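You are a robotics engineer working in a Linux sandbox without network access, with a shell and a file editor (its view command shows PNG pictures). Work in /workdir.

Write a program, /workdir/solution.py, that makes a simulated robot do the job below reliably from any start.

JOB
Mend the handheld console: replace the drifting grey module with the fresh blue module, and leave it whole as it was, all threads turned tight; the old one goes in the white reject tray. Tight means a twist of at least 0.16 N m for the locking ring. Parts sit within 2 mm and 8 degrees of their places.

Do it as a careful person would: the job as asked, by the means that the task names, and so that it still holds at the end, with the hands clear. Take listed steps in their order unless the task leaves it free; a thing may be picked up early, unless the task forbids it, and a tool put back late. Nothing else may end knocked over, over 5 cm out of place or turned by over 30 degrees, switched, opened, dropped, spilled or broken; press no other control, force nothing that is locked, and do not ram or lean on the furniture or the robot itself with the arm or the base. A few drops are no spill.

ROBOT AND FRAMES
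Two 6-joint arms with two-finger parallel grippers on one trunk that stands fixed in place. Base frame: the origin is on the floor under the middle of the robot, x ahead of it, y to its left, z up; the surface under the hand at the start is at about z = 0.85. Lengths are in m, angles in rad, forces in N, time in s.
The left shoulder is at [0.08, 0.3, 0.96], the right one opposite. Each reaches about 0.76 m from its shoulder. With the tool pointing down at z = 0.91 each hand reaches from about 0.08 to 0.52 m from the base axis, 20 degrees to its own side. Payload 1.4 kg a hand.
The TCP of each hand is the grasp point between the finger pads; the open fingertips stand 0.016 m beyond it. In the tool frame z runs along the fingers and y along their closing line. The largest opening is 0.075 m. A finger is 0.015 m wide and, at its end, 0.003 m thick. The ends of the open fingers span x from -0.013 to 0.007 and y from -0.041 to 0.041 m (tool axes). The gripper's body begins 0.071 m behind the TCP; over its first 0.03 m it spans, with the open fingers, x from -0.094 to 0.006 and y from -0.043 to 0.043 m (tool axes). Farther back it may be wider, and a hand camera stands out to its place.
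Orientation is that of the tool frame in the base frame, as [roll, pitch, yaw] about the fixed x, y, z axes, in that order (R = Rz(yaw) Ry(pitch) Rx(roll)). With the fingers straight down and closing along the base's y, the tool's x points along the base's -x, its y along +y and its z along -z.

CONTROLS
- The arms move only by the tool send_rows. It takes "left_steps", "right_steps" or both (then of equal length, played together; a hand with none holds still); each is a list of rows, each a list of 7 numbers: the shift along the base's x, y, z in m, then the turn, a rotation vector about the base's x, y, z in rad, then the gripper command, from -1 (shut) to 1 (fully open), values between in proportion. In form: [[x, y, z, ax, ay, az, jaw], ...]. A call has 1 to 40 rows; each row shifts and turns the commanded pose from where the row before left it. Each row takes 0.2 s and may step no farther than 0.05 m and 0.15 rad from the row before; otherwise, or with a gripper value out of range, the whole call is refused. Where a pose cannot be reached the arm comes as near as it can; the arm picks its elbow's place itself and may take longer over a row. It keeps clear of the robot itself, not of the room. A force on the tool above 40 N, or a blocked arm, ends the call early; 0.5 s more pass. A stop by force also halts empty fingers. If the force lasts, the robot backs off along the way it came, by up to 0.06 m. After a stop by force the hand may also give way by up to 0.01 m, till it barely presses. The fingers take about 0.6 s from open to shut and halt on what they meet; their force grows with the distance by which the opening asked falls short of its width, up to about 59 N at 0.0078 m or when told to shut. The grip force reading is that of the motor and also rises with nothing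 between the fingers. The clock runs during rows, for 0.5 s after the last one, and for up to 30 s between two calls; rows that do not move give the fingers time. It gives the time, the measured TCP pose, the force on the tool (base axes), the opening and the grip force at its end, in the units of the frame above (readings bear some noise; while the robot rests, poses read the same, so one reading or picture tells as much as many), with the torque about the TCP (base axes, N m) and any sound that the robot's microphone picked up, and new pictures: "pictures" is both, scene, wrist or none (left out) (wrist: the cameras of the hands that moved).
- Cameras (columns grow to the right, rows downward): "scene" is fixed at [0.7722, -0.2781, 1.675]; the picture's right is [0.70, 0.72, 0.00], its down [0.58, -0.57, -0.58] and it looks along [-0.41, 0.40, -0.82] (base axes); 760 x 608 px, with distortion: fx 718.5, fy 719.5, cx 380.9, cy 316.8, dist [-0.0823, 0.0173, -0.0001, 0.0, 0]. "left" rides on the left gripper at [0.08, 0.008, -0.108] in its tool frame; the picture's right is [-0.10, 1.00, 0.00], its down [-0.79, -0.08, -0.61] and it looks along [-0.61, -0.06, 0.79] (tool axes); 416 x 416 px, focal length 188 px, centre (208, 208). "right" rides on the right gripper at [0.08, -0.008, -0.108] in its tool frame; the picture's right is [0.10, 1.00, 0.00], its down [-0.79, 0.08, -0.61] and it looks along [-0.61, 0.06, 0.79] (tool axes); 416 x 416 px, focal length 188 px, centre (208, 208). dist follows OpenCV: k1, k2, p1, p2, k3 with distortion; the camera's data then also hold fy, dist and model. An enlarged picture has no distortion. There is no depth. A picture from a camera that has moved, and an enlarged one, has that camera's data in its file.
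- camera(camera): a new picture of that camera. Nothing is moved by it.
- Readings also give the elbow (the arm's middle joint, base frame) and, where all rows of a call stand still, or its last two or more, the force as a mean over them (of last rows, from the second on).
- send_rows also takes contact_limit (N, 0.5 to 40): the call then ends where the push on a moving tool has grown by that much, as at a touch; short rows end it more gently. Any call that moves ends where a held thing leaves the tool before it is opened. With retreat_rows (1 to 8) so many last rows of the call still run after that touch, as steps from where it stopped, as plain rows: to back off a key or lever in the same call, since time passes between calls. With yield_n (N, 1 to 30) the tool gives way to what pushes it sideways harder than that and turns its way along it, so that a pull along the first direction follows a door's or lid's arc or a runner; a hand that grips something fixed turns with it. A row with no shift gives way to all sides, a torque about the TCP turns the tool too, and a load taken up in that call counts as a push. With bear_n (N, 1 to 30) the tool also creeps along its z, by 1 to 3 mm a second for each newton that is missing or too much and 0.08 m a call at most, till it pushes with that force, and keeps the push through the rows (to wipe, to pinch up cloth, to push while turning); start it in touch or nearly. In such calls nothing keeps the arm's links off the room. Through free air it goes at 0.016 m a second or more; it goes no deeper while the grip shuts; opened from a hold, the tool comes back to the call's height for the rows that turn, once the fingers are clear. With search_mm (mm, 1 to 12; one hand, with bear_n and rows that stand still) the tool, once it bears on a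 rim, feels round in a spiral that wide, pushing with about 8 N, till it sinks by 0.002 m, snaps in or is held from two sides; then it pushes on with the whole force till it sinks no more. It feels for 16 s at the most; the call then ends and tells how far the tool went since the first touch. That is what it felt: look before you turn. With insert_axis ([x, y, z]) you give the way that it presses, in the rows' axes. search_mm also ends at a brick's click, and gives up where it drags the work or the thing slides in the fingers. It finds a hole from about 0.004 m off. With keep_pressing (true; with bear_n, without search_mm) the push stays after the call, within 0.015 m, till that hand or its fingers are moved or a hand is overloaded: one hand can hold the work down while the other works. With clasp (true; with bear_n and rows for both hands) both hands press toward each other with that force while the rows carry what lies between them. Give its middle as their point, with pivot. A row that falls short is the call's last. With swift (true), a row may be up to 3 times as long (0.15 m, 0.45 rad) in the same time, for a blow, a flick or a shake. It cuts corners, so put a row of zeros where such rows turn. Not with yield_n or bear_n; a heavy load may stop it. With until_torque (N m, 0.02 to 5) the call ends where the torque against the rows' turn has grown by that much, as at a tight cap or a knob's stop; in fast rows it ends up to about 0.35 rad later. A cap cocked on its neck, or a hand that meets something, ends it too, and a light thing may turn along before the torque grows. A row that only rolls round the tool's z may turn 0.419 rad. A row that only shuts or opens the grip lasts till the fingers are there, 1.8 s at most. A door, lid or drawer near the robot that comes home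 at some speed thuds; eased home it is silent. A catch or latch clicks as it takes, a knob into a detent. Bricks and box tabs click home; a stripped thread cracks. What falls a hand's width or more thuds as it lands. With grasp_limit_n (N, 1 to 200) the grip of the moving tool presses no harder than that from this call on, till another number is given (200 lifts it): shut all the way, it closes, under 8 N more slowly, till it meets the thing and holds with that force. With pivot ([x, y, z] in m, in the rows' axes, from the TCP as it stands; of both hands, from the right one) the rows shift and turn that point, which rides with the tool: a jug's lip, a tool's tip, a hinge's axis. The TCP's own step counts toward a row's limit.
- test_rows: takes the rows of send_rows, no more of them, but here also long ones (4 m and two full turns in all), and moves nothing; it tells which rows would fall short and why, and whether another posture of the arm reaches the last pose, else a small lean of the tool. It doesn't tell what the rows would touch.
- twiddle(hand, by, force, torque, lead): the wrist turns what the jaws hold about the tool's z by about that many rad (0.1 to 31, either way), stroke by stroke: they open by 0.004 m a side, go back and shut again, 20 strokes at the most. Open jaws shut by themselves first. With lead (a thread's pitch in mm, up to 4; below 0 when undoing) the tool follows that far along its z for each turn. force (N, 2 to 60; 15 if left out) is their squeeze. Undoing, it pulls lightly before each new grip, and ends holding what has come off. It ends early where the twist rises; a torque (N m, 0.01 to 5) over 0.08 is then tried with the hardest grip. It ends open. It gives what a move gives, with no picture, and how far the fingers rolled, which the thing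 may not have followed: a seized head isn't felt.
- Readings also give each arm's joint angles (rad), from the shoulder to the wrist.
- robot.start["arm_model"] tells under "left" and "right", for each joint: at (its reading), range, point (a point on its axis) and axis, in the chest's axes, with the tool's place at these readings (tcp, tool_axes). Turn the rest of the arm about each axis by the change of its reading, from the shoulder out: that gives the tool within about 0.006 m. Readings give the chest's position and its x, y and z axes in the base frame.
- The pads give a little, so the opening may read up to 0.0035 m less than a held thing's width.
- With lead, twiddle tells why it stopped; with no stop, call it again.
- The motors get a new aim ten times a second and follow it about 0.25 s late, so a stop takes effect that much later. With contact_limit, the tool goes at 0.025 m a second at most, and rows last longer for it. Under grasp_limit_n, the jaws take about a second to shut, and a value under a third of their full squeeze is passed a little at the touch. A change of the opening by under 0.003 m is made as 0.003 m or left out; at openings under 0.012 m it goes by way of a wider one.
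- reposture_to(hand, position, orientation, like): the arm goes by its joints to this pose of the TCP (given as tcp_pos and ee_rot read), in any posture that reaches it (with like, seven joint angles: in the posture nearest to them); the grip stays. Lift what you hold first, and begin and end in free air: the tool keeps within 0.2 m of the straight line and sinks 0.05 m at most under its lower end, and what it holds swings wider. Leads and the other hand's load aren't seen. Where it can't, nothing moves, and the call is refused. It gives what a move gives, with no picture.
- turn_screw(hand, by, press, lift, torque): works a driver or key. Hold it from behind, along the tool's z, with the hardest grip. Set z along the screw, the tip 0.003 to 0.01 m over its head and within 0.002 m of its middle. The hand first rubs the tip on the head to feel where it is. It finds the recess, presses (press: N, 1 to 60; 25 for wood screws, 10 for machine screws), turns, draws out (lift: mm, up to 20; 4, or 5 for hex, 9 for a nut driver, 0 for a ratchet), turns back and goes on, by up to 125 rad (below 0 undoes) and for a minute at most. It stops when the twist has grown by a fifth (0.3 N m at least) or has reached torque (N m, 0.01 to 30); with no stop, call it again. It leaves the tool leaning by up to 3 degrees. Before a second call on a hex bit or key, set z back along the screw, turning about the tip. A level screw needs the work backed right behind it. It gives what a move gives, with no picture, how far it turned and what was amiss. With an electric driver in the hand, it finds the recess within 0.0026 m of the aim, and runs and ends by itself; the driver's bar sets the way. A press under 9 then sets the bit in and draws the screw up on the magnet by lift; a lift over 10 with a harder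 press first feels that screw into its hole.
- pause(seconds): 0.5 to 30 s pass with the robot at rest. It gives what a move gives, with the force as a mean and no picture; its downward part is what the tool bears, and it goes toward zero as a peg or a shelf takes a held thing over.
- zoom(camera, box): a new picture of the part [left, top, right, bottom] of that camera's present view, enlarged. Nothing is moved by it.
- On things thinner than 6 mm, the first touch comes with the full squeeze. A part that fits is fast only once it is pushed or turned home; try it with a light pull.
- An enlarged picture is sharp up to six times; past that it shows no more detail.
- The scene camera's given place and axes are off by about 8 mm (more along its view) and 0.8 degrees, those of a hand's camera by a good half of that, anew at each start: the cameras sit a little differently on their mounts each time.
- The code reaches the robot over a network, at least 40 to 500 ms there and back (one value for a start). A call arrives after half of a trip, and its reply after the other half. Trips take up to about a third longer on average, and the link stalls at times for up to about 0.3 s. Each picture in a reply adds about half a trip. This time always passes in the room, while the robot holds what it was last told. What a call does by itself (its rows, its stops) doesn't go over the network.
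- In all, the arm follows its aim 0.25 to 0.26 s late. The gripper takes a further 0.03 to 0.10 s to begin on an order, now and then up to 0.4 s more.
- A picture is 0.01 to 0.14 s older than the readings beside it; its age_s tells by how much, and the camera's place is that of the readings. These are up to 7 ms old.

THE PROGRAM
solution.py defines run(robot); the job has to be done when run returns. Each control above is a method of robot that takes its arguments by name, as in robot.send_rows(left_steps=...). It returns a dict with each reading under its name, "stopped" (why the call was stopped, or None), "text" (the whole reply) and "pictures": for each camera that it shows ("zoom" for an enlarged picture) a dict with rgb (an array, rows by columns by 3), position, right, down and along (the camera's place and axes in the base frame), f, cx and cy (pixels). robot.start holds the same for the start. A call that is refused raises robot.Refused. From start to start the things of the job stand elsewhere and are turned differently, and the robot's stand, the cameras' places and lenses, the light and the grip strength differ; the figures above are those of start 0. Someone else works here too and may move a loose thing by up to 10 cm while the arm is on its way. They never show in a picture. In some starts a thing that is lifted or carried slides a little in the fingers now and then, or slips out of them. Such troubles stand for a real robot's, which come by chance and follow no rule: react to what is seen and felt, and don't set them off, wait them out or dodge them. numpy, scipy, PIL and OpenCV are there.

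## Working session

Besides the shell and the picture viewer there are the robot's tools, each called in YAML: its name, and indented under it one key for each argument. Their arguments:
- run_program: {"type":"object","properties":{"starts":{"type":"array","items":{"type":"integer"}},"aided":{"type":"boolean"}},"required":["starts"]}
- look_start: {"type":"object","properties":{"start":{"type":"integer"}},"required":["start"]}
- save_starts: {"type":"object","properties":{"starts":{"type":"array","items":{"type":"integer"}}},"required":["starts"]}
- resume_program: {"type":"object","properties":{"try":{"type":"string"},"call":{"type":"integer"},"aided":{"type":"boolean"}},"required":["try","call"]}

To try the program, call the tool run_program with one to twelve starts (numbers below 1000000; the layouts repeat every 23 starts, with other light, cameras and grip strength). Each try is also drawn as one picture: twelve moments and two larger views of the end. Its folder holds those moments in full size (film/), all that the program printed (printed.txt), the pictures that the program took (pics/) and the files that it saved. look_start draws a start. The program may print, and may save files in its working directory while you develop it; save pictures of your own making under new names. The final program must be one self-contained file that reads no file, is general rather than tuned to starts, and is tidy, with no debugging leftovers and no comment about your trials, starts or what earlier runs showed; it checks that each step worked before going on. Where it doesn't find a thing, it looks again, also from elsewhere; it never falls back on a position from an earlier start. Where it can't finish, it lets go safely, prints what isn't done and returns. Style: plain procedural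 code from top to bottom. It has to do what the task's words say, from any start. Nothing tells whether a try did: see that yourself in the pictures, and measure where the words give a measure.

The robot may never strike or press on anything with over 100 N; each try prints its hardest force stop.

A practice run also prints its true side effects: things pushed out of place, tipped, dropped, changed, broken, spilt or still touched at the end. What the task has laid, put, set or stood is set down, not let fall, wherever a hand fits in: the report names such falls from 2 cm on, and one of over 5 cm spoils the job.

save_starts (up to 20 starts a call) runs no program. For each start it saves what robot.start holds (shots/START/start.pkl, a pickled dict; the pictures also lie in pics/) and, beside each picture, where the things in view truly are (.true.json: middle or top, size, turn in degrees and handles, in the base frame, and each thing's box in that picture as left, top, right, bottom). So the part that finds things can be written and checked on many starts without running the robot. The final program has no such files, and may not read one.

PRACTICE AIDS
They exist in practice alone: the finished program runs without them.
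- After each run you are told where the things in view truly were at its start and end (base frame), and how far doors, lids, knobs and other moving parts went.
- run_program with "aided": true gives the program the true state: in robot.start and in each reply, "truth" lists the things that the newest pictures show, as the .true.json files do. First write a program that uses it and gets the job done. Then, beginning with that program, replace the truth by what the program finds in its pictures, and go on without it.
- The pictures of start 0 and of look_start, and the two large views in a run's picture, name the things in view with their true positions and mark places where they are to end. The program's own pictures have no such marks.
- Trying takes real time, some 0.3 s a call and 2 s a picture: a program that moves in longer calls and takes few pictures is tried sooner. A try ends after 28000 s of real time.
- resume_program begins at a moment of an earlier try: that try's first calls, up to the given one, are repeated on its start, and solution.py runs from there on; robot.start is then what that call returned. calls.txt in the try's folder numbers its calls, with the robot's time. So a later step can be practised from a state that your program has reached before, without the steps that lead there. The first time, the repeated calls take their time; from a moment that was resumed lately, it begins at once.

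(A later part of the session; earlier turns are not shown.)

run_program:
  starts: [125,118,123,117,124,133,128,119,141,142,143,144]
  aided: true

```text
start 125: the program ran to its end; ended at 653 s after 328 calls; force stops 0; side effects: none; picture: runs/073_start125/film.png
truly, at the start (base frame, m): fresh blue module middle [0.448, 0.319, 0.865], turned -92.0 degrees; console grip cover middle [0.47, 0.161, 0.874], turned -90.0 degrees; console thumb cap middle [0.482, 0.161, 0.887], turned -90.0 degrees; white reject tray top [0.46, -0.135, 0.854], turned -90.0 degrees; spares tray middle [0.465, 0.291, 0.853], turned -129.0 degrees; white reject tray middle [0.46, -0.135, 0.853], turned -90.0 degrees; handheld console middle [0.47, 0.07, 0.873], turned -90.0 degrees; sponge middle [0.65, 0.22, 0.866]; board brush middle [0.645, -0.15, 0.867], turned -10.0 degrees; repair ticket middle [0.637, 0.5, 0.85], turned -90.0 degrees; new joystick module middle [0.746, 0.21, 0.863], turned -90.0 degrees; new joystick module middle [0.746, 0.172, 0.863], turned -90.0 degrees; scrap tray middle [0.77, 0.3, 0.867], turned -90.0 degrees; new joystick module middle [0.746, 0.134, 0.863], turned -90.0 degrees; ink pad middle [0.75, 0.495, 0.858], turned -90.0 degrees; flux-stained main board middle [0.663, 0.0, 0.854], turned -90.0 degrees
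truly, at the end (base frame, m): fresh blue module middle [0.483, 0.16, 0.875], turned -91.0 degrees; locking ring middle [0.483, 0.161, 0.872], turned -34.0 degrees; console grip cover middle [0.471, 0.161, 0.874], turned -91.0 degrees; console thumb cap middle [0.483, 0.161, 0.887], turned -93.0 degrees; drifting grey module middle [0.46, -0.135, 0.865], turned -90.0 degrees; white reject tray top [0.46, -0.135, 0.854], turned -90.0 degrees; spares tray middle [0.465, 0.291, 0.853], turned -129.0 degrees; white reject tray middle [0.46, -0.135, 0.853], turned -90.0 degrees; handheld console middle [0.47, 0.07, 0.873], turned -90.0 degrees; sponge middle [0.65, 0.22, 0.866]; rubber stamp middle [0.665, 0.385, 0.889], turned -90.0 degrees; board brush middle [0.645, -0.15, 0.867], turned -10.0 degrees; repair ticket middle [0.637, 0.5, 0.85], turned -90.0 degrees; new joystick module middle [0.746, 0.21, 0.863], turned -90.0 degrees; scrap tray middle [0.77, 0.3, 0.867], turned -90.0 degrees; new joystick module middle [0.746, 0.172, 0.863], turned -90.0 degrees
clock 653 calls 328 cpu 38 []

start 118: the program ran to its end; ended at 815 s after 398 calls; force stops 0; side effects: none; picture: runs/073_start118/film.png
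truly, at the start (base frame, m): fresh blue module middle [0.513, 0.059, 0.861], turned -11.0 degrees; console grip cover middle [0.42, 0.161, 0.874], turned -90.0 degrees; console thumb cap middle [0.432, 0.161, 0.887], turned -90.0 degrees; white reject tray top [0.41, -0.135, 0.854], turned -90.0 degrees; spares tray middle [0.41, 0.275, 0.853], turned -90.0 degrees; white reject tray middle [0.41, -0.135, 0.853], turned -90.0 degrees; sponge middle [0.6, 0.22, 0.866]; handheld console middle [0.42, 0.07, 0.873], turned -90.0 degrees; board brush middle [0.595, -0.15, 0.867], turned -10.0 degrees; repair ticket middle [0.587, 0.5, 0.85], turned -90.0 degrees; parts tray middle [0.72, 0.17, 0.861], turned -90.0 degrees; ink pad middle [0.7, 0.495, 0.858], turned -90.0 degrees; new thumb cap middle [0.742, 0.21, 0.861], turned -90.0 degrees; flux-stained main board middle [0.613, 0.0, 0.854], turned -90.0 degrees; new thumb cap middle [0.742, 0.172, 0.861], turned -90.0 degrees; flux brush middle [0.768, -0.25, 0.855], turned -88.0 degrees
truly, at the end (base frame, m): fresh blue module middle [0.43, 0.161, 0.875], turned -90.0 degrees; console grip cover middle [0.418, 0.162, 0.874], turned -90.0 degrees; console thumb cap middle [0.43, 0.162, 0.887], turned 39.0 degrees; drifting grey module middle [0.409, -0.135, 0.865], turned -90.0 degrees; white reject tray top [0.41, -0.135, 0.854], turned -90.0 degrees; spares tray middle [0.41, 0.275, 0.853], turned -90.0 degrees; white reject tray middle [0.41, -0.135, 0.853], turned -90.0 degrees; rubber stamp middle [0.615, 0.385, 0.889], turned -90.0 degrees; sponge middle [0.6, 0.22, 0.866]; handheld console middle [0.418, 0.071, 0.873], turned -90.0 degrees; board brush middle [0.595, -0.15, 0.867], turned -10.0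 degrees; repair ticket middle [0.587, 0.5, 0.85], turned -90.0 degrees; scrap tray middle [0.72, 0.3, 0.867], turned -90.0 degrees; ink pad middle [0.7, 0.495, 0.858], turned -90.0 degrees; new joystick module middle [0.696, 0.134, 0.863], turned -90.0 degrees; parts tray middle [0.72, 0.17, 0.861], turned -90.0 degrees
clock 815 calls 398 cpu 45 ['the thumb cap was not where it should be@336']

start 123: the program ran to its end; ended at 649 s after 350 calls; force stops 0; side effects: none; picture: runs/073_start123/film.png
truly, at the start (base frame, m): fresh blue module middle [0.509, 0.207, 0.861], turned -55.0 degrees; console grip cover middle [0.42, 0.211, 0.874], turned -90.0 degrees; console thumb cap middle [0.432, 0.211, 0.887], turned -90.0 degrees; white reject tray top [0.41, -0.085, 0.854], turned -90.0 degrees; spares tray middle [0.41, 0.325, 0.853], turned -90.0 degrees; handheld console middle [0.42, 0.12, 0.873], turned -90.0 degrees; sponge middle [0.6, 0.27, 0.866]; white reject tray middle [0.41, -0.085, 0.853], turned -90.0 degrees; rubber stamp middle [0.615, 0.435, 0.889], turned -90.0 degrees; board brush middle [0.595, -0.1, 0.867], turned -10.0 degrees; new joystick module middle [0.696, 0.26, 0.863], turned -90.0 degrees; new joystick module middle [0.696, 0.222, 0.863], turned -90.0 degrees; repair ticket middle [0.587, 0.55, 0.85], turned -90.0 degrees; new joystick module middle [0.696, 0.184, 0.863], turned -90.0 degrees; scrap tray middle [0.72, 0.35, 0.867], turned -90.0 degrees; flux-stained main board middle [0.613, 0.05, 0.854], turned -90.0 degrees
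truly, at the end (base frame, m): fresh blue module middle [0.428, 0.21, 0.875], turned -89.0 degrees; console grip cover middle [0.416, 0.211, 0.874], turned -89.0 degrees; console thumb cap middle [0.428, 0.211, 0.887], turned -100.0 degrees; drifting grey module middle [0.409, -0.086, 0.865], turned -91.0 degrees; white reject tray top [0.41, -0.085, 0.854], turned -90.0 degrees; spares tray middle [0.41, 0.325, 0.853], turned -90.0 degrees; handheld console middle [0.418, 0.12, 0.873], turned -89.0 degrees; sponge middle [0.6, 0.27, 0.866]; white reject tray middle [0.41, -0.085, 0.853], turned -90.0 degrees; rubber stamp middle [0.615, 0.435, 0.889], turned -90.0 degrees; board brush middle [0.595, -0.1, 0.867], turned -10.0 degrees; repair ticket middle [0.587, 0.55, 0.85], turned -90.0 degrees; new joystick module middle [0.696, 0.26, 0.863], turned -90.0 degrees; new joystick module middle [0.696, 0.222, 0.863], turned -90.0 degrees; scrap tray middle [0.72, 0.35, 0.867], turned -90.0 degrees; new joystick module middle [0.696, 0.184, 0.863], turned -90.0 degrees
truly, parts that move: tweezers leg turns from 0 (shut) to 4 (open) degrees: -0 at the start, -0 to -0 on the way, -0 at the end
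clock 649 calls 350 cpu 39 []

start 117: the program ran to its end; ended at 594 s after 341 calls; force stops 0; side effects: none; picture: runs/073_start117/film.png
truly, at the start (base frame, m): fresh blue module middle [0.445, 0.32, 0.861], turned 119.0 degrees; console grip cover middle [0.47, 0.111, 0.874], turned -90.0 degrees; console thumb cap middle [0.482, 0.111, 0.887], turned -90.0 degrees; white reject tray top [0.46, -0.185, 0.854], turned -90.0 degrees; spares tray middle [0.46, 0.225, 0.853], turned -90.0 degrees; white reject tray middle [0.46, -0.185, 0.853], turned -90.0 degrees; board brush middle [0.645, -0.2, 0.867], turned -10.0 degrees; sponge middle [0.65, 0.17, 0.866]; repair ticket middle [0.637, 0.45, 0.85], turned -90.0 degrees; handheld console middle [0.47, 0.02, 0.873], turned -90.0 degrees; flux-stained main board middle [0.663, -0.05, 0.854], turned -90.0 degrees; ink pad middle [0.75, 0.445, 0.858], turned -90.0 degrees; new joystick module middle [0.746, 0.16, 0.863], turned -90.0 degrees; scrap tray middle [0.77, 0.25, 0.867], turned -90.0 degrees; new joystick module middle [0.746, 0.122, 0.863], turned -90.0 degrees; board tray middle [0.705, -0.05, 0.856], turned -90.0 degrees
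truly, at the end (base frame, m): fresh blue module middle [0.478, 0.11, 0.875], turned -89.0 degrees; locking ring middle [0.478, 0.111, 0.872], turned -122.0 degrees; console grip cover middle [0.466, 0.111, 0.874], turned -89.0 degrees; console thumb cap middle [0.478, 0.111, 0.887], turned -90.0 degrees; drifting grey module middle [0.46, -0.185, 0.865], turned -89.0 degrees; white reject tray top [0.46, -0.185, 0.854], turned -90.0 degrees; spares tray middle [0.46, 0.225, 0.853], turned -90.0 degrees; white reject tray middle [0.46, -0.185, 0.853], turned -90.0 degrees; rubber stamp middle [0.665, 0.335, 0.889], turned -90.0 degrees; board brush middle [0.645, -0.2, 0.867], turned -10.0 degrees; repair ticket middle [0.637, 0.45, 0.85], turned -90.0 degrees; sponge middle [0.65, 0.17, 0.866]; handheld console middle [0.468, 0.02, 0.873], turned -89.0 degrees; ink pad middle [0.75, 0.445, 0.858], turned -90.0 degrees; flux-stained main board middle [0.663, -0.05, 0.854], turned -90.0 degrees; scrap tray middle [0.77, 0.25, 0.867], turned -90.0 degrees
clock 594 calls 341 cpu 41 []

start 124: the program ran to its end; ended at 641 s after 354 calls; force stops 0; side effects: none; picture: runs/073_start124/film.png
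truly, at the start (base frame, m): fresh blue module middle [0.508, 0.242, 0.861], turned 58.0 degrees; console grip cover middle [0.42, 0.061, 0.874], turned -90.0 degrees; console thumb cap middle [0.432, 0.061, 0.887], turned -90.0 degrees; white reject tray top [0.41, -0.235, 0.854], turned -90.0 degrees; white reject tray middle [0.41, -0.235, 0.853], turned -90.0 degrees; spares tray middle [0.41, 0.175, 0.853], turned -90.0 degrees; board brush middle [0.595, -0.25, 0.867], turned -10.0 degrees; repair ticket middle [0.587, 0.4, 0.85], turned -90.0 degrees; rubber stamp middle [0.615, 0.285, 0.889], turned -90.0 degrees; handheld console middle [0.42, -0.03, 0.873], turned -90.0 degrees; sponge middle [0.6, 0.12, 0.866]; flux-stained main board middle [0.613, -0.1, 0.854], turned -90.0 degrees; ink pad middle [0.7, 0.395, 0.858], turned -90.0 degrees; board tray middle [0.655, -0.1, 0.856], turned -90.0 degrees; worn joystick module middle [0.723, 0.222, 0.863], turned -90.0 degrees; scrap tray middle [0.72, 0.2, 0.867], turned -90.0 degrees
truly, at the end (base frame, m): fresh blue module middle [0.429, 0.061, 0.875], turned -89.0 degrees; console grip cover middle [0.417, 0.062, 0.874], turned -90.0 degrees; console thumb cap middle [0.429, 0.062, 0.887], turned -90.0 degrees; drifting grey module middle [0.412, -0.235, 0.865], turned -90.0 degrees; white reject tray top [0.41, -0.235, 0.854], turned -90.0 degrees; white reject tray middle [0.41, -0.235, 0.853], turned -90.0 degrees; spares tray middle [0.41, 0.175, 0.853], turned -90.0 degrees; board brush middle [0.595, -0.25, 0.867], turned -10.0 degrees; repair ticket middle [0.587, 0.4, 0.85], turned -90.0 degrees; rubber stamp middle [0.615, 0.285, 0.889], turned -90.0 degrees; handheld console middle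 [0.418, -0.029, 0.873], turned -89.0 degrees; sponge middle [0.6, 0.12, 0.866]; flux-stained main board middle [0.613, -0.1, 0.854], turned -90.0 degrees; ink pad middle [0.7, 0.395, 0.858], turned -90.0 degrees; board tray middle [0.655, -0.1, 0.856], turned -90.0 degrees; worn joystick module middle [0.723, 0.222, 0.863], turned -90.0 degrees
clock 641 calls 354 cpu 46 ['the blue module was not where it should be@157']

start 133: the program ran to its end; ended at 621 s after 350 calls; force stops 0; side effects: none; picture: runs/073_start133/film.png
truly, at the start (base frame, m): fresh blue module middle [0.383, 0.072, 0.861], turned 85.0 degrees; console grip cover middle [0.47, 0.161, 0.874], turned -90.0 degrees; console thumb cap middle [0.482, 0.161, 0.887], turned -90.0 degrees; white reject tray top [0.46, -0.135, 0.854], turned -90.0 degrees; spares tray middle [0.46, 0.275, 0.853], turned -90.0 degrees; white reject tray middle [0.46, -0.135, 0.853], turned -90.0 degrees; handheld console middle [0.47, 0.07, 0.873], turned -90.0 degrees; sponge middle [0.65, 0.22, 0.866]; rubber stamp middle [0.665, 0.385, 0.889], turned -90.0 degrees; board brush middle [0.645, -0.15, 0.867], turned -10.0 degrees; repair ticket middle [0.637, 0.5, 0.85], turned -90.0 degrees; new joystick module middle [0.746, 0.21, 0.863], turned -90.0 degrees; new joystick module middle [0.746, 0.172, 0.863], turned -90.0 degrees; scrap tray middle [0.77, 0.3, 0.867], turned -90.0 degrees; worn joystick module middle [0.773, 0.322, 0.863], turned -90.0 degrees; new joystick module middle [0.746, 0.134, 0.863], turned -90.0 degrees
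truly, at the end (base frame, m): fresh blue module middle [0.481, 0.161, 0.875], turned -90.0 degrees; console grip cover middle [0.469, 0.162, 0.874], turned -90.0 degrees; console thumb cap middle [0.481, 0.162, 0.887], turned -102.0 degrees; drifting grey module middle [0.457, -0.134, 0.865], turned -90.0 degrees; white reject tray top [0.46, -0.135, 0.854], turned -90.0 degrees; spares tray middle [0.46, 0.275, 0.853], turned -90.0 degrees; white reject tray middle [0.46, -0.135, 0.853], turned -90.0 degrees; handheld console middle [0.469, 0.071, 0.873], turned -90.0 degrees; sponge middle [0.65, 0.22, 0.866]; rubber stamp middle [0.665, 0.385, 0.889], turned -90.0 degrees; board brush middle [0.645, -0.15, 0.867], turned -10.0 degrees; repair ticket middle [0.637, 0.5, 0.85], turned -90.0 degrees; new joystick module middle [0.746, 0.21, 0.863], turned -90.0 degrees; scrap tray middle [0.77, 0.3, 0.867], turned -90.0 degrees; new joystick module middle [0.746, 0.172, 0.863], turned -90.0 degrees; ink pad middle [0.75, 0.495, 0.858], turned -90.0 degrees
clock 621 calls 350 cpu 41 []

start 128: the program ran to its end; ended at 762 s after 358 calls; force stops 0; side effects: none; picture: runs/073_start128/film.png
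truly, at the start (base frame, m): fresh blue module middle [0.379, 0.277, 0.861], turned 89.0 degrees; console grip cover middle [0.47, 0.161, 0.874], turned -90.0 degrees; console thumb cap middle [0.482, 0.161, 0.887], turned -90.0 degrees; white reject tray top [0.46, -0.135, 0.854], turned -90.0 degrees; spares tray middle [0.46, 0.275, 0.853], turned -90.0 degrees; white reject tray middle [0.46, -0.135, 0.853], turned -90.0 degrees; handheld console middle [0.47, 0.07, 0.873], turned -90.0 degrees; sponge middle [0.65, 0.22, 0.866]; rubber stamp middle [0.665, 0.385, 0.889], turned -90.0 degrees; board brush middle [0.645, -0.15, 0.867], turned -10.0 degrees; repair ticket middle [0.637, 0.5, 0.85], turned -90.0 degrees; new joystick module middle [0.746, 0.21, 0.863], turned -90.0 degrees; new joystick module middle [0.746, 0.172, 0.863], turned -90.0 degrees; scrap tray middle [0.77, 0.3, 0.867], turned -90.0 degrees; new joystick module middle [0.746, 0.134, 0.863], turned -90.0 degrees; ink pad middle [0.75, 0.495, 0.858], turned -90.0 degrees
truly, at the end (base frame, m): fresh blue module middle [0.481, 0.161, 0.875], turned -90.0 degrees; locking ring middle [0.481, 0.162, 0.872], turned -41.0 degrees; console grip cover middle [0.469, 0.162, 0.874], turned -90.0 degrees; console thumb cap middle [0.481, 0.162, 0.887], turned -82.0 degrees; drifting grey module middle [0.46, -0.135, 0.865], turned -90.0 degrees; white reject tray top [0.46, -0.135, 0.854], turned -90.0 degrees; spares tray middle [0.46, 0.275, 0.853], turned -90.0 degrees; white reject tray middle [0.46, -0.135, 0.853], turned -90.0 degrees; handheld console middle [0.47, 0.07, 0.873], turned -90.0 degrees; sponge middle [0.65, 0.22, 0.866]; rubber stamp middle [0.665, 0.385, 0.889],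 turned -90.0 degrees; board brush middle [0.645, -0.15, 0.867], turned -10.0 degrees; repair ticket middle [0.637, 0.5, 0.85], turned -90.0 degrees; new joystick module middle [0.746, 0.21, 0.863], turned -90.0 degrees; scrap tray middle [0.77, 0.3, 0.867], turned -90.0 degrees; new joystick module middle [0.746, 0.172, 0.863], turned -90.0 degrees
clock 761 calls 358 cpu 39 []

start 119: the program ran to its end; ended at 623 s after 355 calls; force stops 0; side effects: none; picture: runs/073_start119/film.png
truly, at the start (base frame, m): fresh blue module middle [0.559, 0.213, 0.861], turned 93.0 degrees; console grip cover middle [0.47, 0.211, 0.874], turned -90.0 degrees; console thumb cap middle [0.482, 0.211, 0.887], turned -90.0 degrees; white reject tray top [0.46, -0.085, 0.854], turned -90.0 degrees; spares tray middle [0.46, 0.325, 0.853], turned -90.0 degrees; handheld console middle [0.47, 0.12, 0.873], turned -90.0 degrees; white reject tray middle [0.46, -0.085, 0.853], turned -90.0 degrees; sponge middle [0.65, 0.27, 0.866]; rubber stamp middle [0.665, 0.435, 0.889], turned -90.0 degrees; board brush middle [0.645, -0.1, 0.867], turned -10.0 degrees; repair ticket middle [0.637, 0.55, 0.85], turned -90.0 degrees; new joystick module middle [0.746, 0.26, 0.863], turned -90.0 degrees; flux-stained main board middle [0.663, 0.05, 0.854], turned -90.0 degrees; scrap tray middle [0.77, 0.35, 0.867], turned -90.0 degrees; worn joystick module middle [0.773, 0.333, 0.863], turned -50.0 degrees; parts tray middle [0.77, 0.22, 0.861], turned -90.0 degrees
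truly, at the end (base frame, m): fresh blue module middle [0.478, 0.209, 0.875], turned -89.0 degrees; console grip cover middle [0.466, 0.21, 0.874], turned -89.0 degrees; console thumb cap middle [0.478, 0.21, 0.887], turned -100.0 degrees; drifting grey module middle [0.462, -0.085, 0.865], turned -89.0 degrees; white reject tray top [0.46, -0.085, 0.854], turned -90.0 degrees; spares tray middle [0.46, 0.325, 0.853], turned -90.0 degrees; handheld console middle [0.467, 0.118, 0.873], turned -89.0 degrees; white reject tray middle [0.46, -0.085, 0.853], turned -90.0 degrees; sponge middle [0.65, 0.27, 0.866]; rubber stamp middle [0.665, 0.435, 0.889], turned -90.0 degrees; board brush middle [0.645, -0.1, 0.867], turned -10.0 degrees; repair ticket middle [0.637, 0.55, 0.85], turned -90.0 degrees; new joystick module middle [0.746, 0.26, 0.863], turned -90.0 degrees; new joystick module middle [0.746, 0.222, 0.863], turned -90.0 degrees; flux-stained main board middle [0.663, 0.05, 0.854], turned -90.0 degrees; new joystick module middle [0.746, 0.184, 0.863], turned -90.0 degrees
truly, parts that move: tweezers leg turns from 0 (shut) to 4 (open) degrees: -0 at the start, -0 to -0 on the way, -0 at the end
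clock 623 calls 355 cpu 39 []

start 141: the program ran to its end; ended at 628 s after 346 calls; force stops 0; side effects: none; picture: runs/073_start141/film.png
truly, at the start (base frame, m): fresh blue module middle [0.513, 0.059, 0.861], turned -11.0 degrees; console grip cover middle [0.42, 0.161, 0.874], turned -90.0 degrees; console thumb cap middle [0.432, 0.161, 0.887], turned -90.0 degrees; white reject tray top [0.41, -0.135, 0.854], turned -90.0 degrees; spares tray middle [0.41, 0.275, 0.853], turned -90.0 degrees; white reject tray middle [0.41, -0.135, 0.853], turned -90.0 degrees; sponge middle [0.6, 0.22, 0.866]; rubber stamp middle [0.615, 0.385, 0.889], turned -90.0 degrees; board brush middle [0.595, -0.15, 0.867], turned -10.0 degrees; handheld console middle [0.42, 0.07, 0.873], turned -90.0 degrees; repair ticket middle [0.587, 0.5, 0.85], turned -90.0 degrees; new joystick module middle [0.696, 0.21, 0.863], turned -90.0 degrees; scrap tray middle [0.72, 0.3, 0.867], turned -90.0 degrees; new joystick module middle [0.696, 0.172, 0.863], turned -90.0 degrees; new joystick module middle [0.696, 0.134, 0.863], turned -90.0 degrees; ink pad middle [0.7, 0.495, 0.858], turned -90.0 degrees
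truly, at the end (base frame, m): fresh blue module middle [0.431, 0.161, 0.875], turned -90.0 degrees; console grip cover middle [0.419, 0.162, 0.874], turned -90.0 degrees; console thumb cap middle [0.431, 0.162, 0.887], turned -90.0 degrees; drifting grey module middle [0.411, -0.135, 0.865], turned -90.0 degrees; white reject tray top [0.41, -0.135, 0.854], turned -90.0 degrees; spares tray middle [0.41, 0.275, 0.853], turned -90.0 degrees; white reject tray middle [0.41, -0.135, 0.853], turned -90.0 degrees; sponge middle [0.6, 0.22, 0.866]; rubber stamp middle [0.615, 0.385, 0.889], turned -90.0 degrees; handheld console middle [0.419, 0.071, 0.873], turned -90.0 degrees; board brush middle [0.595, -0.15, 0.867], turned -10.0 degrees; new joystick module middle [0.696, 0.21, 0.863], turned -90.0 degrees; scrap tray middle [0.72, 0.3, 0.867], turned -90.0 degrees; worn joystick module middle [0.723, 0.322, 0.863], turned -90.0 degrees; worn joystick module middle [0.723, 0.283, 0.863], turned -50.0 degrees; new joystick module middle [0.696, 0.172, 0.863], turned -90.0 degrees
clock 628 calls 346 cpu 41 []

start 142: the program ran to its end; ended at 675 s after 346 calls; force stops 0; side effects: none; picture: runs/073_start142/film.png
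truly, at the start (base frame, m): fresh blue module middle [0.559, 0.213, 0.861], turned 93.0 degrees; console grip cover middle [0.47, 0.211, 0.874], turned -90.0 degrees; console thumb cap middle [0.482, 0.211, 0.887], turned -90.0 degrees; white reject tray top [0.46, -0.085, 0.854], turned -90.0 degrees; spares tray middle [0.46, 0.325, 0.853], turned -90.0 degrees; handheld console middle [0.47, 0.12, 0.873], turned -90.0 degrees; white reject tray middle [0.46, -0.085, 0.853], turned -90.0 degrees; sponge middle [0.65, 0.27, 0.866]; rubber stamp middle [0.665, 0.435, 0.889], turned -90.0 degrees; board brush middle [0.645, -0.1, 0.867], turned -10.0 degrees; repair ticket middle [0.637, 0.55, 0.85], turned -90.0 degrees; new joystick module middle [0.746, 0.26, 0.863], turned -90.0 degrees; new joystick module middle [0.746, 0.222, 0.863], turned -90.0 degrees; flux-stained main board middle [0.663, 0.05, 0.854], turned -90.0 degrees; new joystick module middle [0.746, 0.184, 0.863], turned -90.0 degrees; scrap tray middle [0.77, 0.35, 0.867], turned -90.0 degrees
truly, at the end (base frame, m): fresh blue module middle [0.478, 0.209, 0.875], turned -89.0 degrees; console grip cover middle [0.466, 0.21, 0.874], turned -89.0 degrees; console thumb cap middle [0.478, 0.21, 0.887], turned -98.0 degrees; drifting grey module middle [0.461, -0.086, 0.865], turned -90.0 degrees; white reject tray top [0.46, -0.085, 0.854], turned -90.0 degrees; spares tray middle [0.46, 0.325, 0.853], turned -90.0 degrees; handheld console middle [0.467, 0.119, 0.873], turned -89.0 degrees; white reject tray middle [0.46, -0.085, 0.853], turned -90.0 degrees; sponge middle [0.65, 0.27, 0.866]; rubber stamp middle [0.665, 0.435, 0.889], turned -90.0 degrees; board brush middle [0.645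, -0.1, 0.867], turned -10.0 degrees; repair ticket middle [0.637, 0.55, 0.85], turned -90.0 degrees; new joystick module middle [0.746, 0.26, 0.863], turned -90.0 degrees; new joystick module middle [0.746, 0.222, 0.863], turned -90.0 degrees; flux-stained main board middle [0.663, 0.05, 0.854], turned -90.0 degrees; new joystick module middle [0.746, 0.184, 0.863], turned -90.0 degrees
truly, parts that move: tweezers leg turns from 0 (shut) to 4 (open) degrees: -0 at the start, -0 to -0 on the way, -0 at the end
clock 675 calls 346 cpu 40 []

start 143: the program ran to its end; ended at 604 s after 331 calls; force stops 0; side effects: none; picture: runs/073_start143/film.png
truly, at the start (base frame, m): fresh blue module middle [0.453, 0.316, 0.861], turned -101.0 degrees; console grip cover middle [0.42, 0.111, 0.874], turned -90.0 degrees; console thumb cap middle [0.432, 0.111, 0.887], turned -90.0 degrees; white reject tray top [0.41, -0.185, 0.854], turned -90.0 degrees; spares tray middle [0.41, 0.225, 0.853], turned -90.0 degrees; white reject tray middle [0.41, -0.185, 0.853], turned -90.0 degrees; rubber stamp middle [0.615, 0.335, 0.889], turned -90.0 degrees; board brush middle [0.595, -0.2, 0.867], turned -10.0 degrees; sponge middle [0.6, 0.17, 0.866]; repair ticket middle [0.587, 0.45, 0.85], turned -90.0 degrees; handheld console middle [0.42, 0.02, 0.873], turned -90.0 degrees; ink pad middle [0.7, 0.445, 0.858], turned -90.0 degrees; flux-stained main board middle [0.613, -0.05, 0.854], turned -90.0 degrees; scrap tray middle [0.72, 0.25, 0.867], turned -90.0 degrees; new joystick module middle [0.696, 0.16, 0.863], turned -90.0 degrees; new joystick module middle [0.696, 0.122, 0.863], turned -90.0 degrees
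truly, at the end (base frame, m): fresh blue module middle [0.429, 0.112, 0.875], turned -90.0 degrees; console grip cover middle [0.417, 0.113, 0.874], turned -89.0 degrees; console thumb cap middle [0.429, 0.113, 0.887], turned -90.0 degrees; drifting grey module middle [0.41, -0.186, 0.865], turned -91.0 degrees; white reject tray top [0.41, -0.185, 0.854], turned -90.0 degrees; spares tray middle [0.41, 0.225, 0.853], turned -90.0 degrees; white reject tray middle [0.41, -0.185, 0.853], turned -90.0 degrees; rubber stamp middle [0.615, 0.335, 0.889], turned -90.0 degrees; board brush middle [0.595, -0.2, 0.867], turned -10.0 degrees; repair ticket middle [0.587, 0.45, 0.85], turned -90.0 degrees; sponge middle [0.6, 0.17, 0.866]; handheld console middle [0.419, 0.022, 0.873], turned -89.0 degrees; ink pad middle [0.7, 0.445, 0.858], turned -90.0 degrees; scrap tray middle [0.72, 0.25, 0.867], turned -90.0 degrees; worn joystick module middle [0.723, 0.272, 0.863], turned -90.0 degrees; flux-stained main board middle [0.613, -0.05, 0.854], turned -90.0 degrees
clock 604 calls 331 cpu 37 []

start 144: the program ran to its end; ended at 644 s after 337 calls; force stops 0; side effects: none; picture: runs/073_start144/film.png
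truly, at the start (base frame, m): fresh blue module middle [0.373, 0.086, 0.861], turned -174.0 degrees; console grip cover middle [0.47, 0.111, 0.874], turned -90.0 degrees; console thumb cap middle [0.482, 0.111, 0.887], turned -90.0 degrees; white reject tray top [0.46, -0.185, 0.854], turned -90.0 degrees; spares tray middle [0.46, 0.225, 0.853], turned -90.0 degrees; white reject tray middle [0.46, -0.185, 0.853], turned -90.0 degrees; board brush middle [0.645, -0.2, 0.867], turned -10.0 degrees; rubber stamp middle [0.665, 0.335, 0.889], turned -90.0 degrees; repair ticket middle [0.637, 0.45, 0.85], turned -90.0 degrees; sponge middle [0.65, 0.17, 0.866]; handheld console middle [0.47, 0.02, 0.873], turned -90.0 degrees; flux-stained main board middle [0.663, -0.05, 0.854], turned -90.0 degrees; ink pad middle [0.75, 0.445, 0.858], turned -90.0 degrees; scrap tray middle [0.77, 0.25, 0.867], turned -90.0 degrees; new joystick module middle [0.746, 0.122, 0.863], turned -90.0 degrees; board tray middle [0.705, -0.05, 0.856], turned -90.0 degrees
truly, at the end (base frame, m): fresh blue module middle [0.479, 0.112, 0.875], turned -90.0 degrees; console grip cover middle [0.467, 0.113, 0.874], turned -89.0 degrees; console thumb cap middle [0.479, 0.113, 0.887], turned -79.0 degrees; drifting grey module middle [0.459, -0.185, 0.865], turned -89.0 degrees; white reject tray top [0.46, -0.185, 0.854], turned -90.0 degrees; spares tray middle [0.46, 0.225, 0.853], turned -90.0 degrees; white reject tray middle [0.46, -0.185, 0.853], turned -90.0 degrees; board brush middle [0.645, -0.2, 0.867], turned -10.0 degrees; rubber stamp middle [0.665, 0.335, 0.889], turned -90.0 degrees; repair ticket middle [0.637, 0.45, 0.85], turned -90.0 degrees; sponge middle [0.65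, 0.17, 0.866]; handheld console middle [0.469, 0.021, 0.873], turned -89.0 degrees; flux-stained main board middle [0.663, -0.05, 0.854], turned -90.0 degrees; ink pad middle [0.75, 0.445, 0.858], turned -90.0 degrees; scrap tray middle [0.77, 0.25, 0.867], turned -90.0 degrees
clock 644 calls 337 cpu 39 []
```

```bash
cd /workdir; dev/chk.sh 073; cp -r dev/src dev/src_073; cat dev/src/10_geom.py dev/src/20_solids.py dev/src/25_parts.py dev/src/30_fit.py
```

```text
073_start117: snaps 3 | blue[478, 110, 875] t0* cover [466, 111, 874] t0* cap [478, 111, 887] t0* ring [478, 111, 872] t0* grey[460, -185, 865] t0* | n 67 tw 0.31 0.29 0.49
073_start118: snaps 3 | blue[430, 161, 875] t0* cover [418, 162, 874] t0* cap [430, 162, 887] t0* ring [430, 162, 872] t0* grey[409, -135, 865] t0* | n 74 tw 0.38 0.30 0.57
073_start119: snaps 3 | blue[478, 209, 875] t0* cover [466, 210, 874] t0* cap [478, 210, 887] t0* ring [478, 210, 872] t0* grey[462, -85, 865] t0* | n 71 tw 0.30 0.38 0.37
073_start123: snaps 3 | blue[428, 210, 875] t0* cover [416, 211, 874] t0* cap [428, 211, 887] t0* ring [428, 211, 872] t0* grey[409, -86, 865] t0* | n 65 tw 0.27 0.36 0.42
073_start124: snaps 3 | blue[429, 61, 875] t0* cover [417, 62, 874] t0* cap [429, 62, 887] t0* ring [429, 62, 872] t0* grey[412, -235, 865] t0* | n 70 tw 0.34 0.36 0.38
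073_start125: snaps 3 | blue[483, 160, 875] t0* cover [471, 161, 874] t0* cap [483, 161, 887] t0* ring [483, 161, 872] t0* grey[460, -135, 865] t0* | n 61 tw 0.32 0.38 0.37
073_start128: snaps 3 | blue[481, 161, 875] t0* cover [469, 162, 874] t0* cap [481, 162, 887] t0* ring [481, 162, 872] t0* grey[460, -135, 865] t0* | n 72 tw 0.31 0.37 0.33
073_start133: snaps 3 | blue[481, 161, 875] t0* cover [469, 162, 874] t0* cap [481, 162, 887] t0* ring [481, 162, 872] t0* grey[457, -134, 865] t0* | n 66 tw 0.30 0.37 0.36
073_start141: snaps 3 | blue[431, 161, 875] t0* cover [419, 162, 874] t0* cap [431, 162, 887] t0* ring [431, 162, 872] t0* grey[411, -135, 865] t0* | n 67 tw 0.31 0.32 0.39
073_start142: snaps 3 | blue[478, 209, 875] t0* cover [466, 210, 874] t0* cap [478, 210, 887] t0* ring [478, 210, 872] t0* grey[461, -86, 865] t0* | n 64 tw 0.24 0.36 0.39
073_start143: snaps 3 | blue[429, 112, 875] t0* cover [417, 113, 874] t0* cap [429, 113, 887] t0* ring [429, 113, 872] t0* grey[410, -186, 865] t0* | n 63 tw 0.36 0.31 0.40
073_start144: snaps 3 | blue[479, 112, 875] t0* cover [467, 113, 874] t0* cap [479, 113, 887] t0* ring [479, 113, 872] t0* grey[459, -185, 865] t0* | n 66 tw 0.31 0.33 0.39
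"""Replace the drifting joystick module of a handheld console.

Both arms are first calibrated on the console through their hand cameras, by fitting the outlines of simple solids
to enlarged pictures. The right hand then holds the console down while the left takes off thumb cap, grip cover,
locking ring and grey module. The grey module goes into the reject tray, and the left hand fits the blue one and puts
the other parts back. A step that goes wrong raises Trouble, and is tried again after a new look.
"""
from itertools import product

import cv2
import numpy as np
from scipy.ndimage import map_coordinates
from scipy.optimize import least_squares
from scipy.spatial import ConvexHull
from scipy.spatial.transform import Rotation

MM = 0.001
DEG = np.pi / 180
UP = np.array([0.0, 0.0, 1.0])
inv = np.linalg.inv
norm = np.linalg.norm


# ---------------------------------------------------------------- poses (4 x 4 matrices)

def rotmat(vector):
    return cv2.Rodrigues(np.array(vector, float))[0]


def rotvec(matrix):
    return Rotation.from_matrix(matrix[:3, :3]).as_rotvec()


def euler(way, tilt, spin=0):
    """The turn that spins a thing about its own z and then tilts that axis toward a way, all in degrees."""
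    return Rotation.from_euler("ZYZ", [way, tilt, spin], degrees=True).as_matrix()


def frame(place=(0, 0, 0), turn=(0, 0, 0)):
    pose = np.eye(4)
    pose[:3, :3] = turn if np.ndim(turn) == 2 else rotmat(turn)
    pose[:3, 3] = place
    return pose


def apply(pose, points):
    return np.asarray(points) @ pose[:3, :3].T + pose[:3, 3]


def nudge(pose, step):
    """The pose shifted by step[:3] and turned about its own origin by step[3:], in outer axes."""
    return frame(pose[:3, 3] + step[:3], rotmat(step[3:]) @ pose[:3, :3])


def gap(pose, goal):
    """The step that nudges pose onto goal."""
    return np.r_[goal[:3, 3] - pose[:3, 3], rotvec(goal[:3, :3] @ pose[:3, :3].T)]


def shifted(pose, shift):
    return frame(pose[:3, 3] + shift, pose[:3, :3])


def above(pose, height):
    return shifted(pose, UP * height)


def wrap(angle):
    return (angle + np.pi) % (2 * np.pi) - np.pi


def yaw_of(pose):
    return np.arctan2(pose[1, 0] - pose[0, 1], pose[0, 0] + pose[1, 1])


def tilt_of(pose):
    return np.arccos(np.clip(pose[2, 2], -1, 1))


def upright(pose, z=None):
    return frame([pose[0, 3], pose[1, 3], pose[2, 3] if z is None else z], UP * yaw_of(pose))


# ---------------------------------------------------------------- shapes: convex solids, in mm

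def rect(x0, x1, y0, y1):
    return [(x0, y0), (x1, y0), (x1, y1), (x0, y1)]


def circle(radius, x=0.0, y=0.0, count=36):
    angles = np.arange(count) * 2 * np.pi / count
    return np.c_[x + radius * np.cos(angles), y + radius * np.sin(angles)]


def grip_outline(x, half, y0, y1, radius):
    """The outline of the console's grip: square on the screen's side, rounded on the other."""
    angles = np.linspace(0, np.pi / 2, 6)
    arc = np.c_[half - radius + radius * np.cos(angles), y1 - radius + radius * np.sin(angles)]
    return np.vstack([[(-half, y0), (half, y0)], arc, arc[::-1] * [-1, 1]]) + [x, 0]


def hull(colour, points):
    points = np.asarray(points, float) * MM
    planes = np.unique(ConvexHull(points).equations.round(7), axis=0)
    return {"colour": colour, "points": points, "planes": planes}


def solid(colour, *levels):
    """The hull of outlines, each followed by the heights at which it lies."""
    return hull(colour, [(x, y, z) for outline, *heights in levels for z in heights for x, y in outline])


def placed(pose, shape, colour=None):
    result = []
    for piece in shape:
        normals = piece["planes"][:, :3] @ pose[:3, :3].T
        result.append({"colour": colour or piece["colour"], "points": apply(pose, piece["points"]),
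                       "planes": np.c_[normals, piece["planes"][:, 3] - normals @ pose[:3, 3]]})
    return result


# Each part has its origin at the middle of its underside, on the axis of the stick. Its axes are those of the
# console: x away from the player, y toward the grip with the drifting stick, z up.

def module_shape(plastic):
    plate = [(-10.35, -12.85), (4.45, -12.85), (10.35, -6.95), (10.35, 10.85), (-10.35, 10.85)]
    return [solid(plastic, (plate, 0, 3.15)),
            solid("grey", (rect(-6.5, 6.5, -6.5, 6.5), 3.15, 13.9)),
            solid(plastic, (rect(-4.5, 4.5, 6.5, 9.2), 3.85, 11.15), (rect(-2.2, 2.2, 6.5, 9.2), 13.4)),
            solid(plastic, (rect(6.5, 9.2, -4.5, 4.5), 3.85, 11.15), (rect(6.5, 9.2, -2.2, 2.2), 13.4)),
            solid("metal", (rect(-4, 4, -11.45, -6.5), 3.15, 5.15)),
            solid("metal", (rect(-3.25, 3.25, -11.25, -6.5), 5.15, 8.4)),
            solid("grey", (circle(1.73, count=16), 13.9, 21), (circle(1.05, count=16), 21.7)),
            solid("dark", (circle(4.6, count=24), 13.9, 13.95))]


HUES = ("orange", "gold", "green", "blue", "white")
CAP, COVER, RING, OLD, NEW = "thumb cap", "grip cover", "locking ring", "grey module", "blue module"
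SHAPES = {
    CAP: [solid("dark", (circle(9.1), 12.1, 18), (circle(10), 13.8, 16.9)), solid("dark", (circle(4.45), 0, 12.1))],
    COVER: [solid("orange", (grip_outline(-12, 50, -26.66, 27, 17.6), 0, 19.3),
                  (grip_outline(-12, 49, -25.66, 26, 16.6), 20.3)),
            solid("dark", (rect(-49.6, -26.4, -3.6, 3.6), 20.3, 21.9)),
            solid("dark", (rect(-41.6, -34.4, -11.6, 11.6), 20.3, 21.9)),
            solid("white", (rect(13.8, 32.1, -21.1, 13.1), 20.3, 20.35)),
            solid("mask", (circle(8.5, count=12), 20.3, 20.35))],
    RING: [solid("gold", (circle(22.35), 0, 13.4), (circle(21.55), 15.7)), solid("dark", (circle(6.45), 15.7, 15.75))],
    OLD: module_shape("pale"),
    NEW: module_shape("blue"),
}
SEATS = {name: frame([0, 0, 14.3 * MM if name == CAP else 0]) for name in SHAPES}
POCKET = [(-10.75, -13.25), (4.7, -13.25), (10.75, -7.2), (10.75, 11.25), (-10.75, 11.25)]
SCREEN = [solid("metal", (rect(-62, 38, -155, -27), -14, 3))]
SOCKET = SCREEN + [solid("green", (grip_outline(-12.2, 44.75, -21.7, 21.7, 11.5), -0.05, 0)),
                   solid("metal", (circle(19.15), 0, 4.85)),
                   solid("mask", (POCKET, 4.85, 4.9)),
                   solid("metal", (rect(32.35, 36, -24, 7), 0, 3.6)),
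                   solid("metal", (rect(-60, -56.45, -24, 7), 0, 3.6)),
                   solid("metal", (rect(-42, -26, 21.55, 25), 0, 3.6))]
LEFT_GRIP = (SCREEN + SHAPES[COVER][:-1] + placed(SEATS[CAP], SHAPES[CAP])
             + [solid("dark", (circle(7.4), 20.3, 20.35))])
RIGHT_STICK = frame([0, -182 * MM, 0])
RIGHT_GRIP = placed(inv(RIGHT_STICK), SCREEN) + [
    solid("orange", (grip_outline(-12, 50, -26.8, 27, 17.6) * [1, -1], -1.2, 18.5),
          (grip_outline(-12, 48.2, -25, 25.2, 15.8) * [1, -1], 20.3)),
    solid("dark", (circle(9.85), 27.6, 30.9)),
    solid("dark", (circle(6.8, count=24), 20.3), (circle(4.4, count=24), 27.6)),
    *(solid("dark", (circle(4.5, x + row, y, 16), 20.3, 21.9))
      for x, y in ((-46, 13), (-43, 0), (-38, -13)) for row in (0, 14))]
BODY = [solid("metal", (rect(-62, 38, -209, 27), -14, 0))] + placed(RIGHT_STICK, RIGHT_GRIP)
HAND = np.array([(80, 0, -108), *((x, y, -71) for x in (-94, 6) for y in (-43, 43))]) * MM   # camera and housing
FINGERTIP = np.array([(x, thickness, z) for x0, x1, thickness, z in ((-8, 4, 3, 16), (-17, 5, 5, 5), (-25, 5, 7, -6))
                      for x in np.linspace(x0, x1, 3)]) * MM
FINGER = [hull("mask", [(x, y, z) for x0, x1, thickness, z in levels for x in (x0, x1) for y in (-0.5, thickness)])
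          for levels in ([(-9, 5, 4, 17), (-26, 6, 8, -6)], [(-26, 6, 8, -6), (-34, 9, 21, -40)])]

# ---------------------------------------------------------------- fitting shapes to pictures

def hollows(image, focal):
    """By how much each pixel lies below its surroundings on every side."""
    image, half = cv2.GaussianBlur(image, (0, 0), focal / 150), int(focal / 12)
    bars = [cv2.line(np.zeros((2 * half + 1,) * 2, np.uint8), (half - x, half - y), (half + x, half + y), 1)
            for x, y in np.round(circle(half, count=16)[:8]).astype(int).tolist()]
    return np.min([cv2.morphologyEx(image, cv2.MORPH_CLOSE, bar) for bar in bars], axis=0) - image


def colour_map(picture, colour):
    """How much each pixel looks like the colour: about 1 for yes and 0 for no."""
    if colour not in picture:
        red, green, blue = np.moveaxis(picture["smooth"], 2, 0)
        total = red + green + blue + 40
        if colour == "orange":
            value = (red - blue) / total * 3.2 - 0.25
        elif colour == "gold":
            value = (np.minimum(red, 1.3 * green) - blue) / total * 3.0 - 0.2
        elif colour == "green":
            value = (green - np.maximum(red, 0.8 * blue)) / total * 5.0
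        elif colour == "blue":
            value = (blue - np.maximum(red, 0.8 * green)) / total * 4.0
        elif colour == "white":
            value = np.minimum(blue, red) / 170
        elif colour == "rubber":
            value = np.clip(np.minimum(2 - (np.maximum(green, blue) - red) / total * 20, 4 - total / 130), 0, 1)
        elif colour == "spot":
            value = np.maximum(1.8 * hollows(np.log(red + 10), picture["f"]),
                               0.7 * hollows(-np.log(red + 10), picture["f"]))
        else:
            value = np.zeros_like(red)
        picture[colour] = np.clip(value, -0.1, 1.2)
    return picture[colour]


def project(picture, points):
    local = apply(inv(picture["pose"]), points)
    return local[..., :2] / np.maximum(local[..., 2:], 0.01) * picture["f"] + picture["centre"]


def rays(picture, pixels):
    """Directions through pixels, scaled to unit depth."""
    flat = (np.asarray(pixels) - picture["centre"]) / picture["f"]
    return np.concatenate([flat, np.ones_like(flat[..., :1])], -1) @ picture["pose"][:3, :3].T


def on_level(picture, pixel, z):
    ray = rays(picture, pixel)
    return picture["pose"][:3, 3] + ray * (z - picture["pose"][2, 3]) / min(ray[2], -1e-3)


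def first_hit(picture, pixels, scene):
    """For each pixel, the number of the nearest solid (-1 for none) and its depth."""
    origin, directions = picture["pose"][:3, 3], rays(picture, pixels)
    which, depth = np.full(len(pixels), -1), np.full(len(pixels), np.inf)
    for number, piece in enumerate(scene):
        rate = directions @ piece["planes"][:, :3].T + 1e-12
        meets = -(piece["planes"][:, :3] @ origin + piece["planes"][:, 3]) / rate
        enter, leave = np.where(rate < 0, meets, 0).max(1), np.where(rate > 0, meets, np.inf).min(1)
        hit = (enter < leave) & (enter > 0) & (enter < depth)
        which[hit], depth[hit] = number, enter[hit]
    return which, depth


def outline_samples(picture, piece):
    """Evenly spaced places on a solid's outline: the two corners, the share between them, pixel and normal."""
    corners = project(picture, piece["points"])
    first = cv2.convexHull(corners.astype(np.float32), returnPoints=False)[:, 0]
    second = np.roll(first, -1)
    sides = corners[second] - corners[first]
    lengths = norm(sides, axis=1) + 1e-9
    ends = np.r_[0, np.cumsum(lengths)]
    at = np.arange(2.0, ends[-1], max(4.0, ends[-1] / 400))
    side = np.searchsorted(ends, at, "right") - 1
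    share = (at - ends[side]) / lengths[side]
    pixels = corners[first[side]] + sides[side] * share[:, None]
    normals = sides[side][:, ::-1] * [1, -1] / lengths[side, None]
    depth = np.maximum(apply(inv(picture["pose"]), piece["points"])[:, 2], 0.01)
    near, far = depth[first[side]], depth[second[side]]
    share = share * near / (share * near + (1 - share) * far)
    inside = ((pixels > 3) & (pixels < np.array(picture["smooth"].shape[1::-1]) - 3)).all(1)
    inside &= np.minimum(near, far) > 0.01
    return first[side][inside], second[side][inside], share[inside], pixels[inside], normals[inside]


def sample(image, pixels):
    return map_coordinates(image, [pixels[..., 1] - 0.5, pixels[..., 0] - 0.5], order=1, mode="nearest")


def nearest_edge(picture, pixels, normals, inner, outer, width):
    """Along each normal, the offset and the strength of the best step from colour inner to colour outer."""
    offsets = np.arange(-np.ceil(width) - 3, np.ceil(width) + 3.1, 0.5)
    along = normals[:, ::-1] * [-1, 1]
    grid = (pixels[:, None, None] + offsets[:, None, None] * normals[:, None, None]
            + np.array([-1.5, 0, 1.5])[:, None] * along[:, None, None])
    rgb = np.stack([sample(picture["smooth"][..., c], grid).mean(2) for c in range(3)], -1)
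    if inner in HUES or outer in HUES:
        profile = sample(colour_map(picture, inner) - colour_map(picture, outer), grid).mean(2)
        step = profile[:, 3:-7] - profile[:, 7:-3]
    else:
        step = norm(rgb[:, 3:-7] - rgb[:, 7:-3], axis=2) / (rgb[:, 5:-5].mean(2) + 40)
    peak = (step[:, 1:-1] >= step[:, :-2]) & (step[:, 1:-1] > step[:, 2:])
    worth = peak * np.clip(step[:, 1:-1], 0, 0.4) * np.exp(-0.7 * (offsets[6:-6] / width) ** 2)
    rows, best = np.arange(len(pixels)), worth.argmax(1)
    window = rgb[rows[:, None], best[:, None] + np.arange(1, 12)]
    change = window[:, 0] - window[:, -1]
    share = np.einsum("nkc,nc->nk", window - window[:, -1:], change) / ((change ** 2).sum(1)[:, None] + 1e-6)
    offset = offsets[best + 6] + np.clip(0.5 * np.clip(share, 0, 1).sum(1) - 2.75, -1.5, 1.5)
    strength = np.where(worth.max(1) > 0, step[rows, best + 1], 0)
    if (inner, outer) == ("dark", "plain"):   # even a faint edge counts, but only with black rubber inside it
        strength *= 2 * sample(colour_map(picture, "rubber"), pixels + (offset[:, None] - 3) * normals)
    return offset, strength


def visible_outlines(picture, pose, shape, others):
    """The outlines of the shape's solids that the camera sees, grouped by the colours on their two sides. Each
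    row of a group holds: solid, two corners, the share between them, pixel (2) and normal (2)."""
    scene = placed(pose, shape) + list(others)
    colours = np.array([piece["colour"] for piece in scene] + ["plain"])
    groups = []
    for number, piece in enumerate(scene[:len(shape)]):
        if piece["colour"] == "mask":
            continue
        first, second, share, pixels, normals = outline_samples(picture, piece)
        points = piece["points"][first] * (1 - share[:, None]) + piece["points"][second] * share[:, None]
        depth = apply(inv(picture["pose"]), points)[:, 2]
        front, _ = first_hit(picture, pixels - normals, scene)
        behind, behind_depth = first_hit(picture, pixels + 1.5 * normals, scene)
        seen = (front == number) & (behind_depth > depth - 0.5 * MM - 4 * depth / picture["f"])
        rows = np.c_[np.full(len(first), number), first, second, share, pixels, normals]
        for outer in sorted(set(colours[behind[seen]]) - {piece["colour"], "mask"}):
            if piece["colour"] != "metal" or outer in HUES:
                groups.append((piece["colour"], outer, rows[seen & (colours[behind] == outer)]))
    return groups


def find_edges(picture, pose, shape, others, width):
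    """The rows of the visible outlines, with the pixel of the edge found and how far it can be trusted."""
    found = [np.zeros((0, 9))]
    for inner, outer, rows in visible_outlines(picture, pose, shape, others):
        offset, strength = nearest_edge(picture, rows[:, 4:6], rows[:, 6:8], inner, outer, width)
        rows[:, 4:6] += offset[:, None] * rows[:, 6:8]
        found.append(np.c_[rows, np.clip((strength - 0.04) / 0.1, 0, 1)])
    return np.vstack(found)


def edge_points(shape, edges):
    start = np.cumsum([0] + [len(piece["points"]) for piece in shape])[edges[:, 0].astype(int)]
    points = np.vstack([piece["points"] for piece in shape])
    return (points[start + edges[:, 1].astype(int)] * (1 - edges[:, 3:4])
            + points[start + edges[:, 2].astype(int)] * edges[:, 3:4])


def fit(picture, shape, guess, spread, others, span=3 * MM):
    """Refine a pose, known to within spread (three shifts, three turns), until the shape's outlines lie on edges
    up to span away in the picture. Gives the pose and the share of the outline that matches."""
    pose, stiffness = guess, np.diag(1 / np.asarray(spread, float) ** 2)
    scale = picture["f"] / norm(guess[:3, 3] - picture["pose"][:3, 3])
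    for stage in (1, 0.7, 0.45, 0.25, 0.12, 0, 0):
        width = max(stage * span * scale, 2.0)
        edges = find_edges(picture, pose, shape, others, width)
        if len(edges) < 12:
            return guess, 0.0
        pixels, normals, trust = edges[:, 4:6], edges[:, 6:8], edges[:, 8]
        for strictness in (0.7, 0.5, 0.35):
            points = apply(pose, edge_points(shape, edges))
            local = apply(inv(picture["pose"]), points)
            miss = ((pixels - project(picture, points)) * normals).sum(1)
            slope = np.c_[normals, -(local[:, :2] * normals).sum(1) / local[:, 2]] * picture["f"] / local[:, 2:]
            slope = slope @ picture["pose"][:3, :3].T
            slope = np.c_[slope, np.cross(points - pose[:3, 3], slope)]
            soft = max(strictness * width, 1.0)
            weighted = slope.T * (trust / (1 + (miss / soft) ** 2) ** 2 / (2 * soft) ** 2)
            step = np.linalg.solve(weighted @ slope + stiffness, weighted @ miss + stiffness @ gap(pose, guess))
            pose = nudge(pose, step)
    return pose, np.sum((trust > 0.3) & (np.abs(miss) < 1.5)) / max(len(edges), 40)


def edge_map(picture, inner, outer, octant):
    """How much each pixel looks like an edge from colour inner to colour outer that faces the given way."""
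    key = (inner, outer, octant) if inner in HUES or outer in HUES else ("any", octant % 8)
    if key not in picture:
        x, y = np.cos(octant * np.pi / 8), np.sin(octant * np.pi / 8)
        image = picture["smooth"] if key[0] == "any" else colour_map(picture, outer) - colour_map(picture, inner)
        slope_x, slope_y = (cv2.Sobel(image, cv2.CV_32F, i, 1 - i) / 4 for i in (1, 0))
        across, along = x * slope_x + y * slope_y, x * slope_y - y * slope_x
        if key[0] == "any":
            step = (norm(across, axis=2) - norm(along, axis=2)) / (image.mean(2) + 40)
        else:
            step = across - np.abs(along)
        value = step / (np.abs(step) + 0.15) * (step > 0.02)
        picture[key] = cv2.GaussianBlur(value.astype(np.float32), (0, 0), 0.7)
    return picture[key]


def slide(picture, pose, shape, others, span):
    """Shift a pose across the picture, by up to span, to where its outlines match best. Gives score and pose."""
    origin = project(picture, pose[:3, 3])
    pad = int(span * picture["f"] / norm(pose[:3, 3] - picture["pose"][:3, 3])) + 1
    height, width = picture["smooth"].shape[:2]
    total, count = np.zeros((2 * pad + 1, 2 * pad + 1), np.float32), 8
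    for inner, outer, rows in visible_outlines(picture, pose, shape, others):
        octants = np.round(np.arctan2(rows[:, 7], rows[:, 6]) * 8 / np.pi).astype(int) % 16
        for (x, y), octant in zip(rows[:, 4:6].astype(int), octants):
            left, right, top, low = max(x - pad, 0), min(x + pad + 1, width), max(y - pad, 0), min(y + pad + 1, height)
            total[top - y + pad:low - y + pad, left - x + pad:right - x + pad] += edge_map(
                picture, inner, outer, octant)[top:low, left:right]
        count += len(rows)
    row, column = np.unravel_index(total.argmax(), total.shape)
    place = on_level(picture, origin + [column - pad, row - pad], pose[2, 3])
    return total.max() / count, frame(place, pose[:3, :3])


def recognise(picture, shape, guesses, spread, others=(), span=15 * MM):
    """The best fit of a shape from several rough poses. Gives the pose and the share of outline that matches."""
    size = np.ptp(np.vstack([piece["points"] for piece in shape if piece["colour"] != "mask"]), axis=0).max()
    ratio = min(1.0, 64 * norm(guesses[0][:3, 3] - picture["pose"][:3, 3]) / (min(size, 0.06) * picture["f"]))
    small = {"smooth": cv2.resize(picture["smooth"], None, fx=ratio, fy=ratio, interpolation=cv2.INTER_AREA),
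             "pose": picture["pose"], "f": picture["f"] * ratio, "centre": picture["centre"] * ratio}
    ranked = sorted((slide(small, guess, shape, others, span) for guess in guesses), key=lambda x: -x[0])
    fits = []
    for _, pose in ranked[:4 + len(ranked) // 60]:
        pose = slide(small, pose, shape, others, size / 8)[1]
        fits.append(fit(picture, shape, pose, spread, others, min(size / 12, 5 * MM)))
    return max(fits, key=lambda x: x[1])
```

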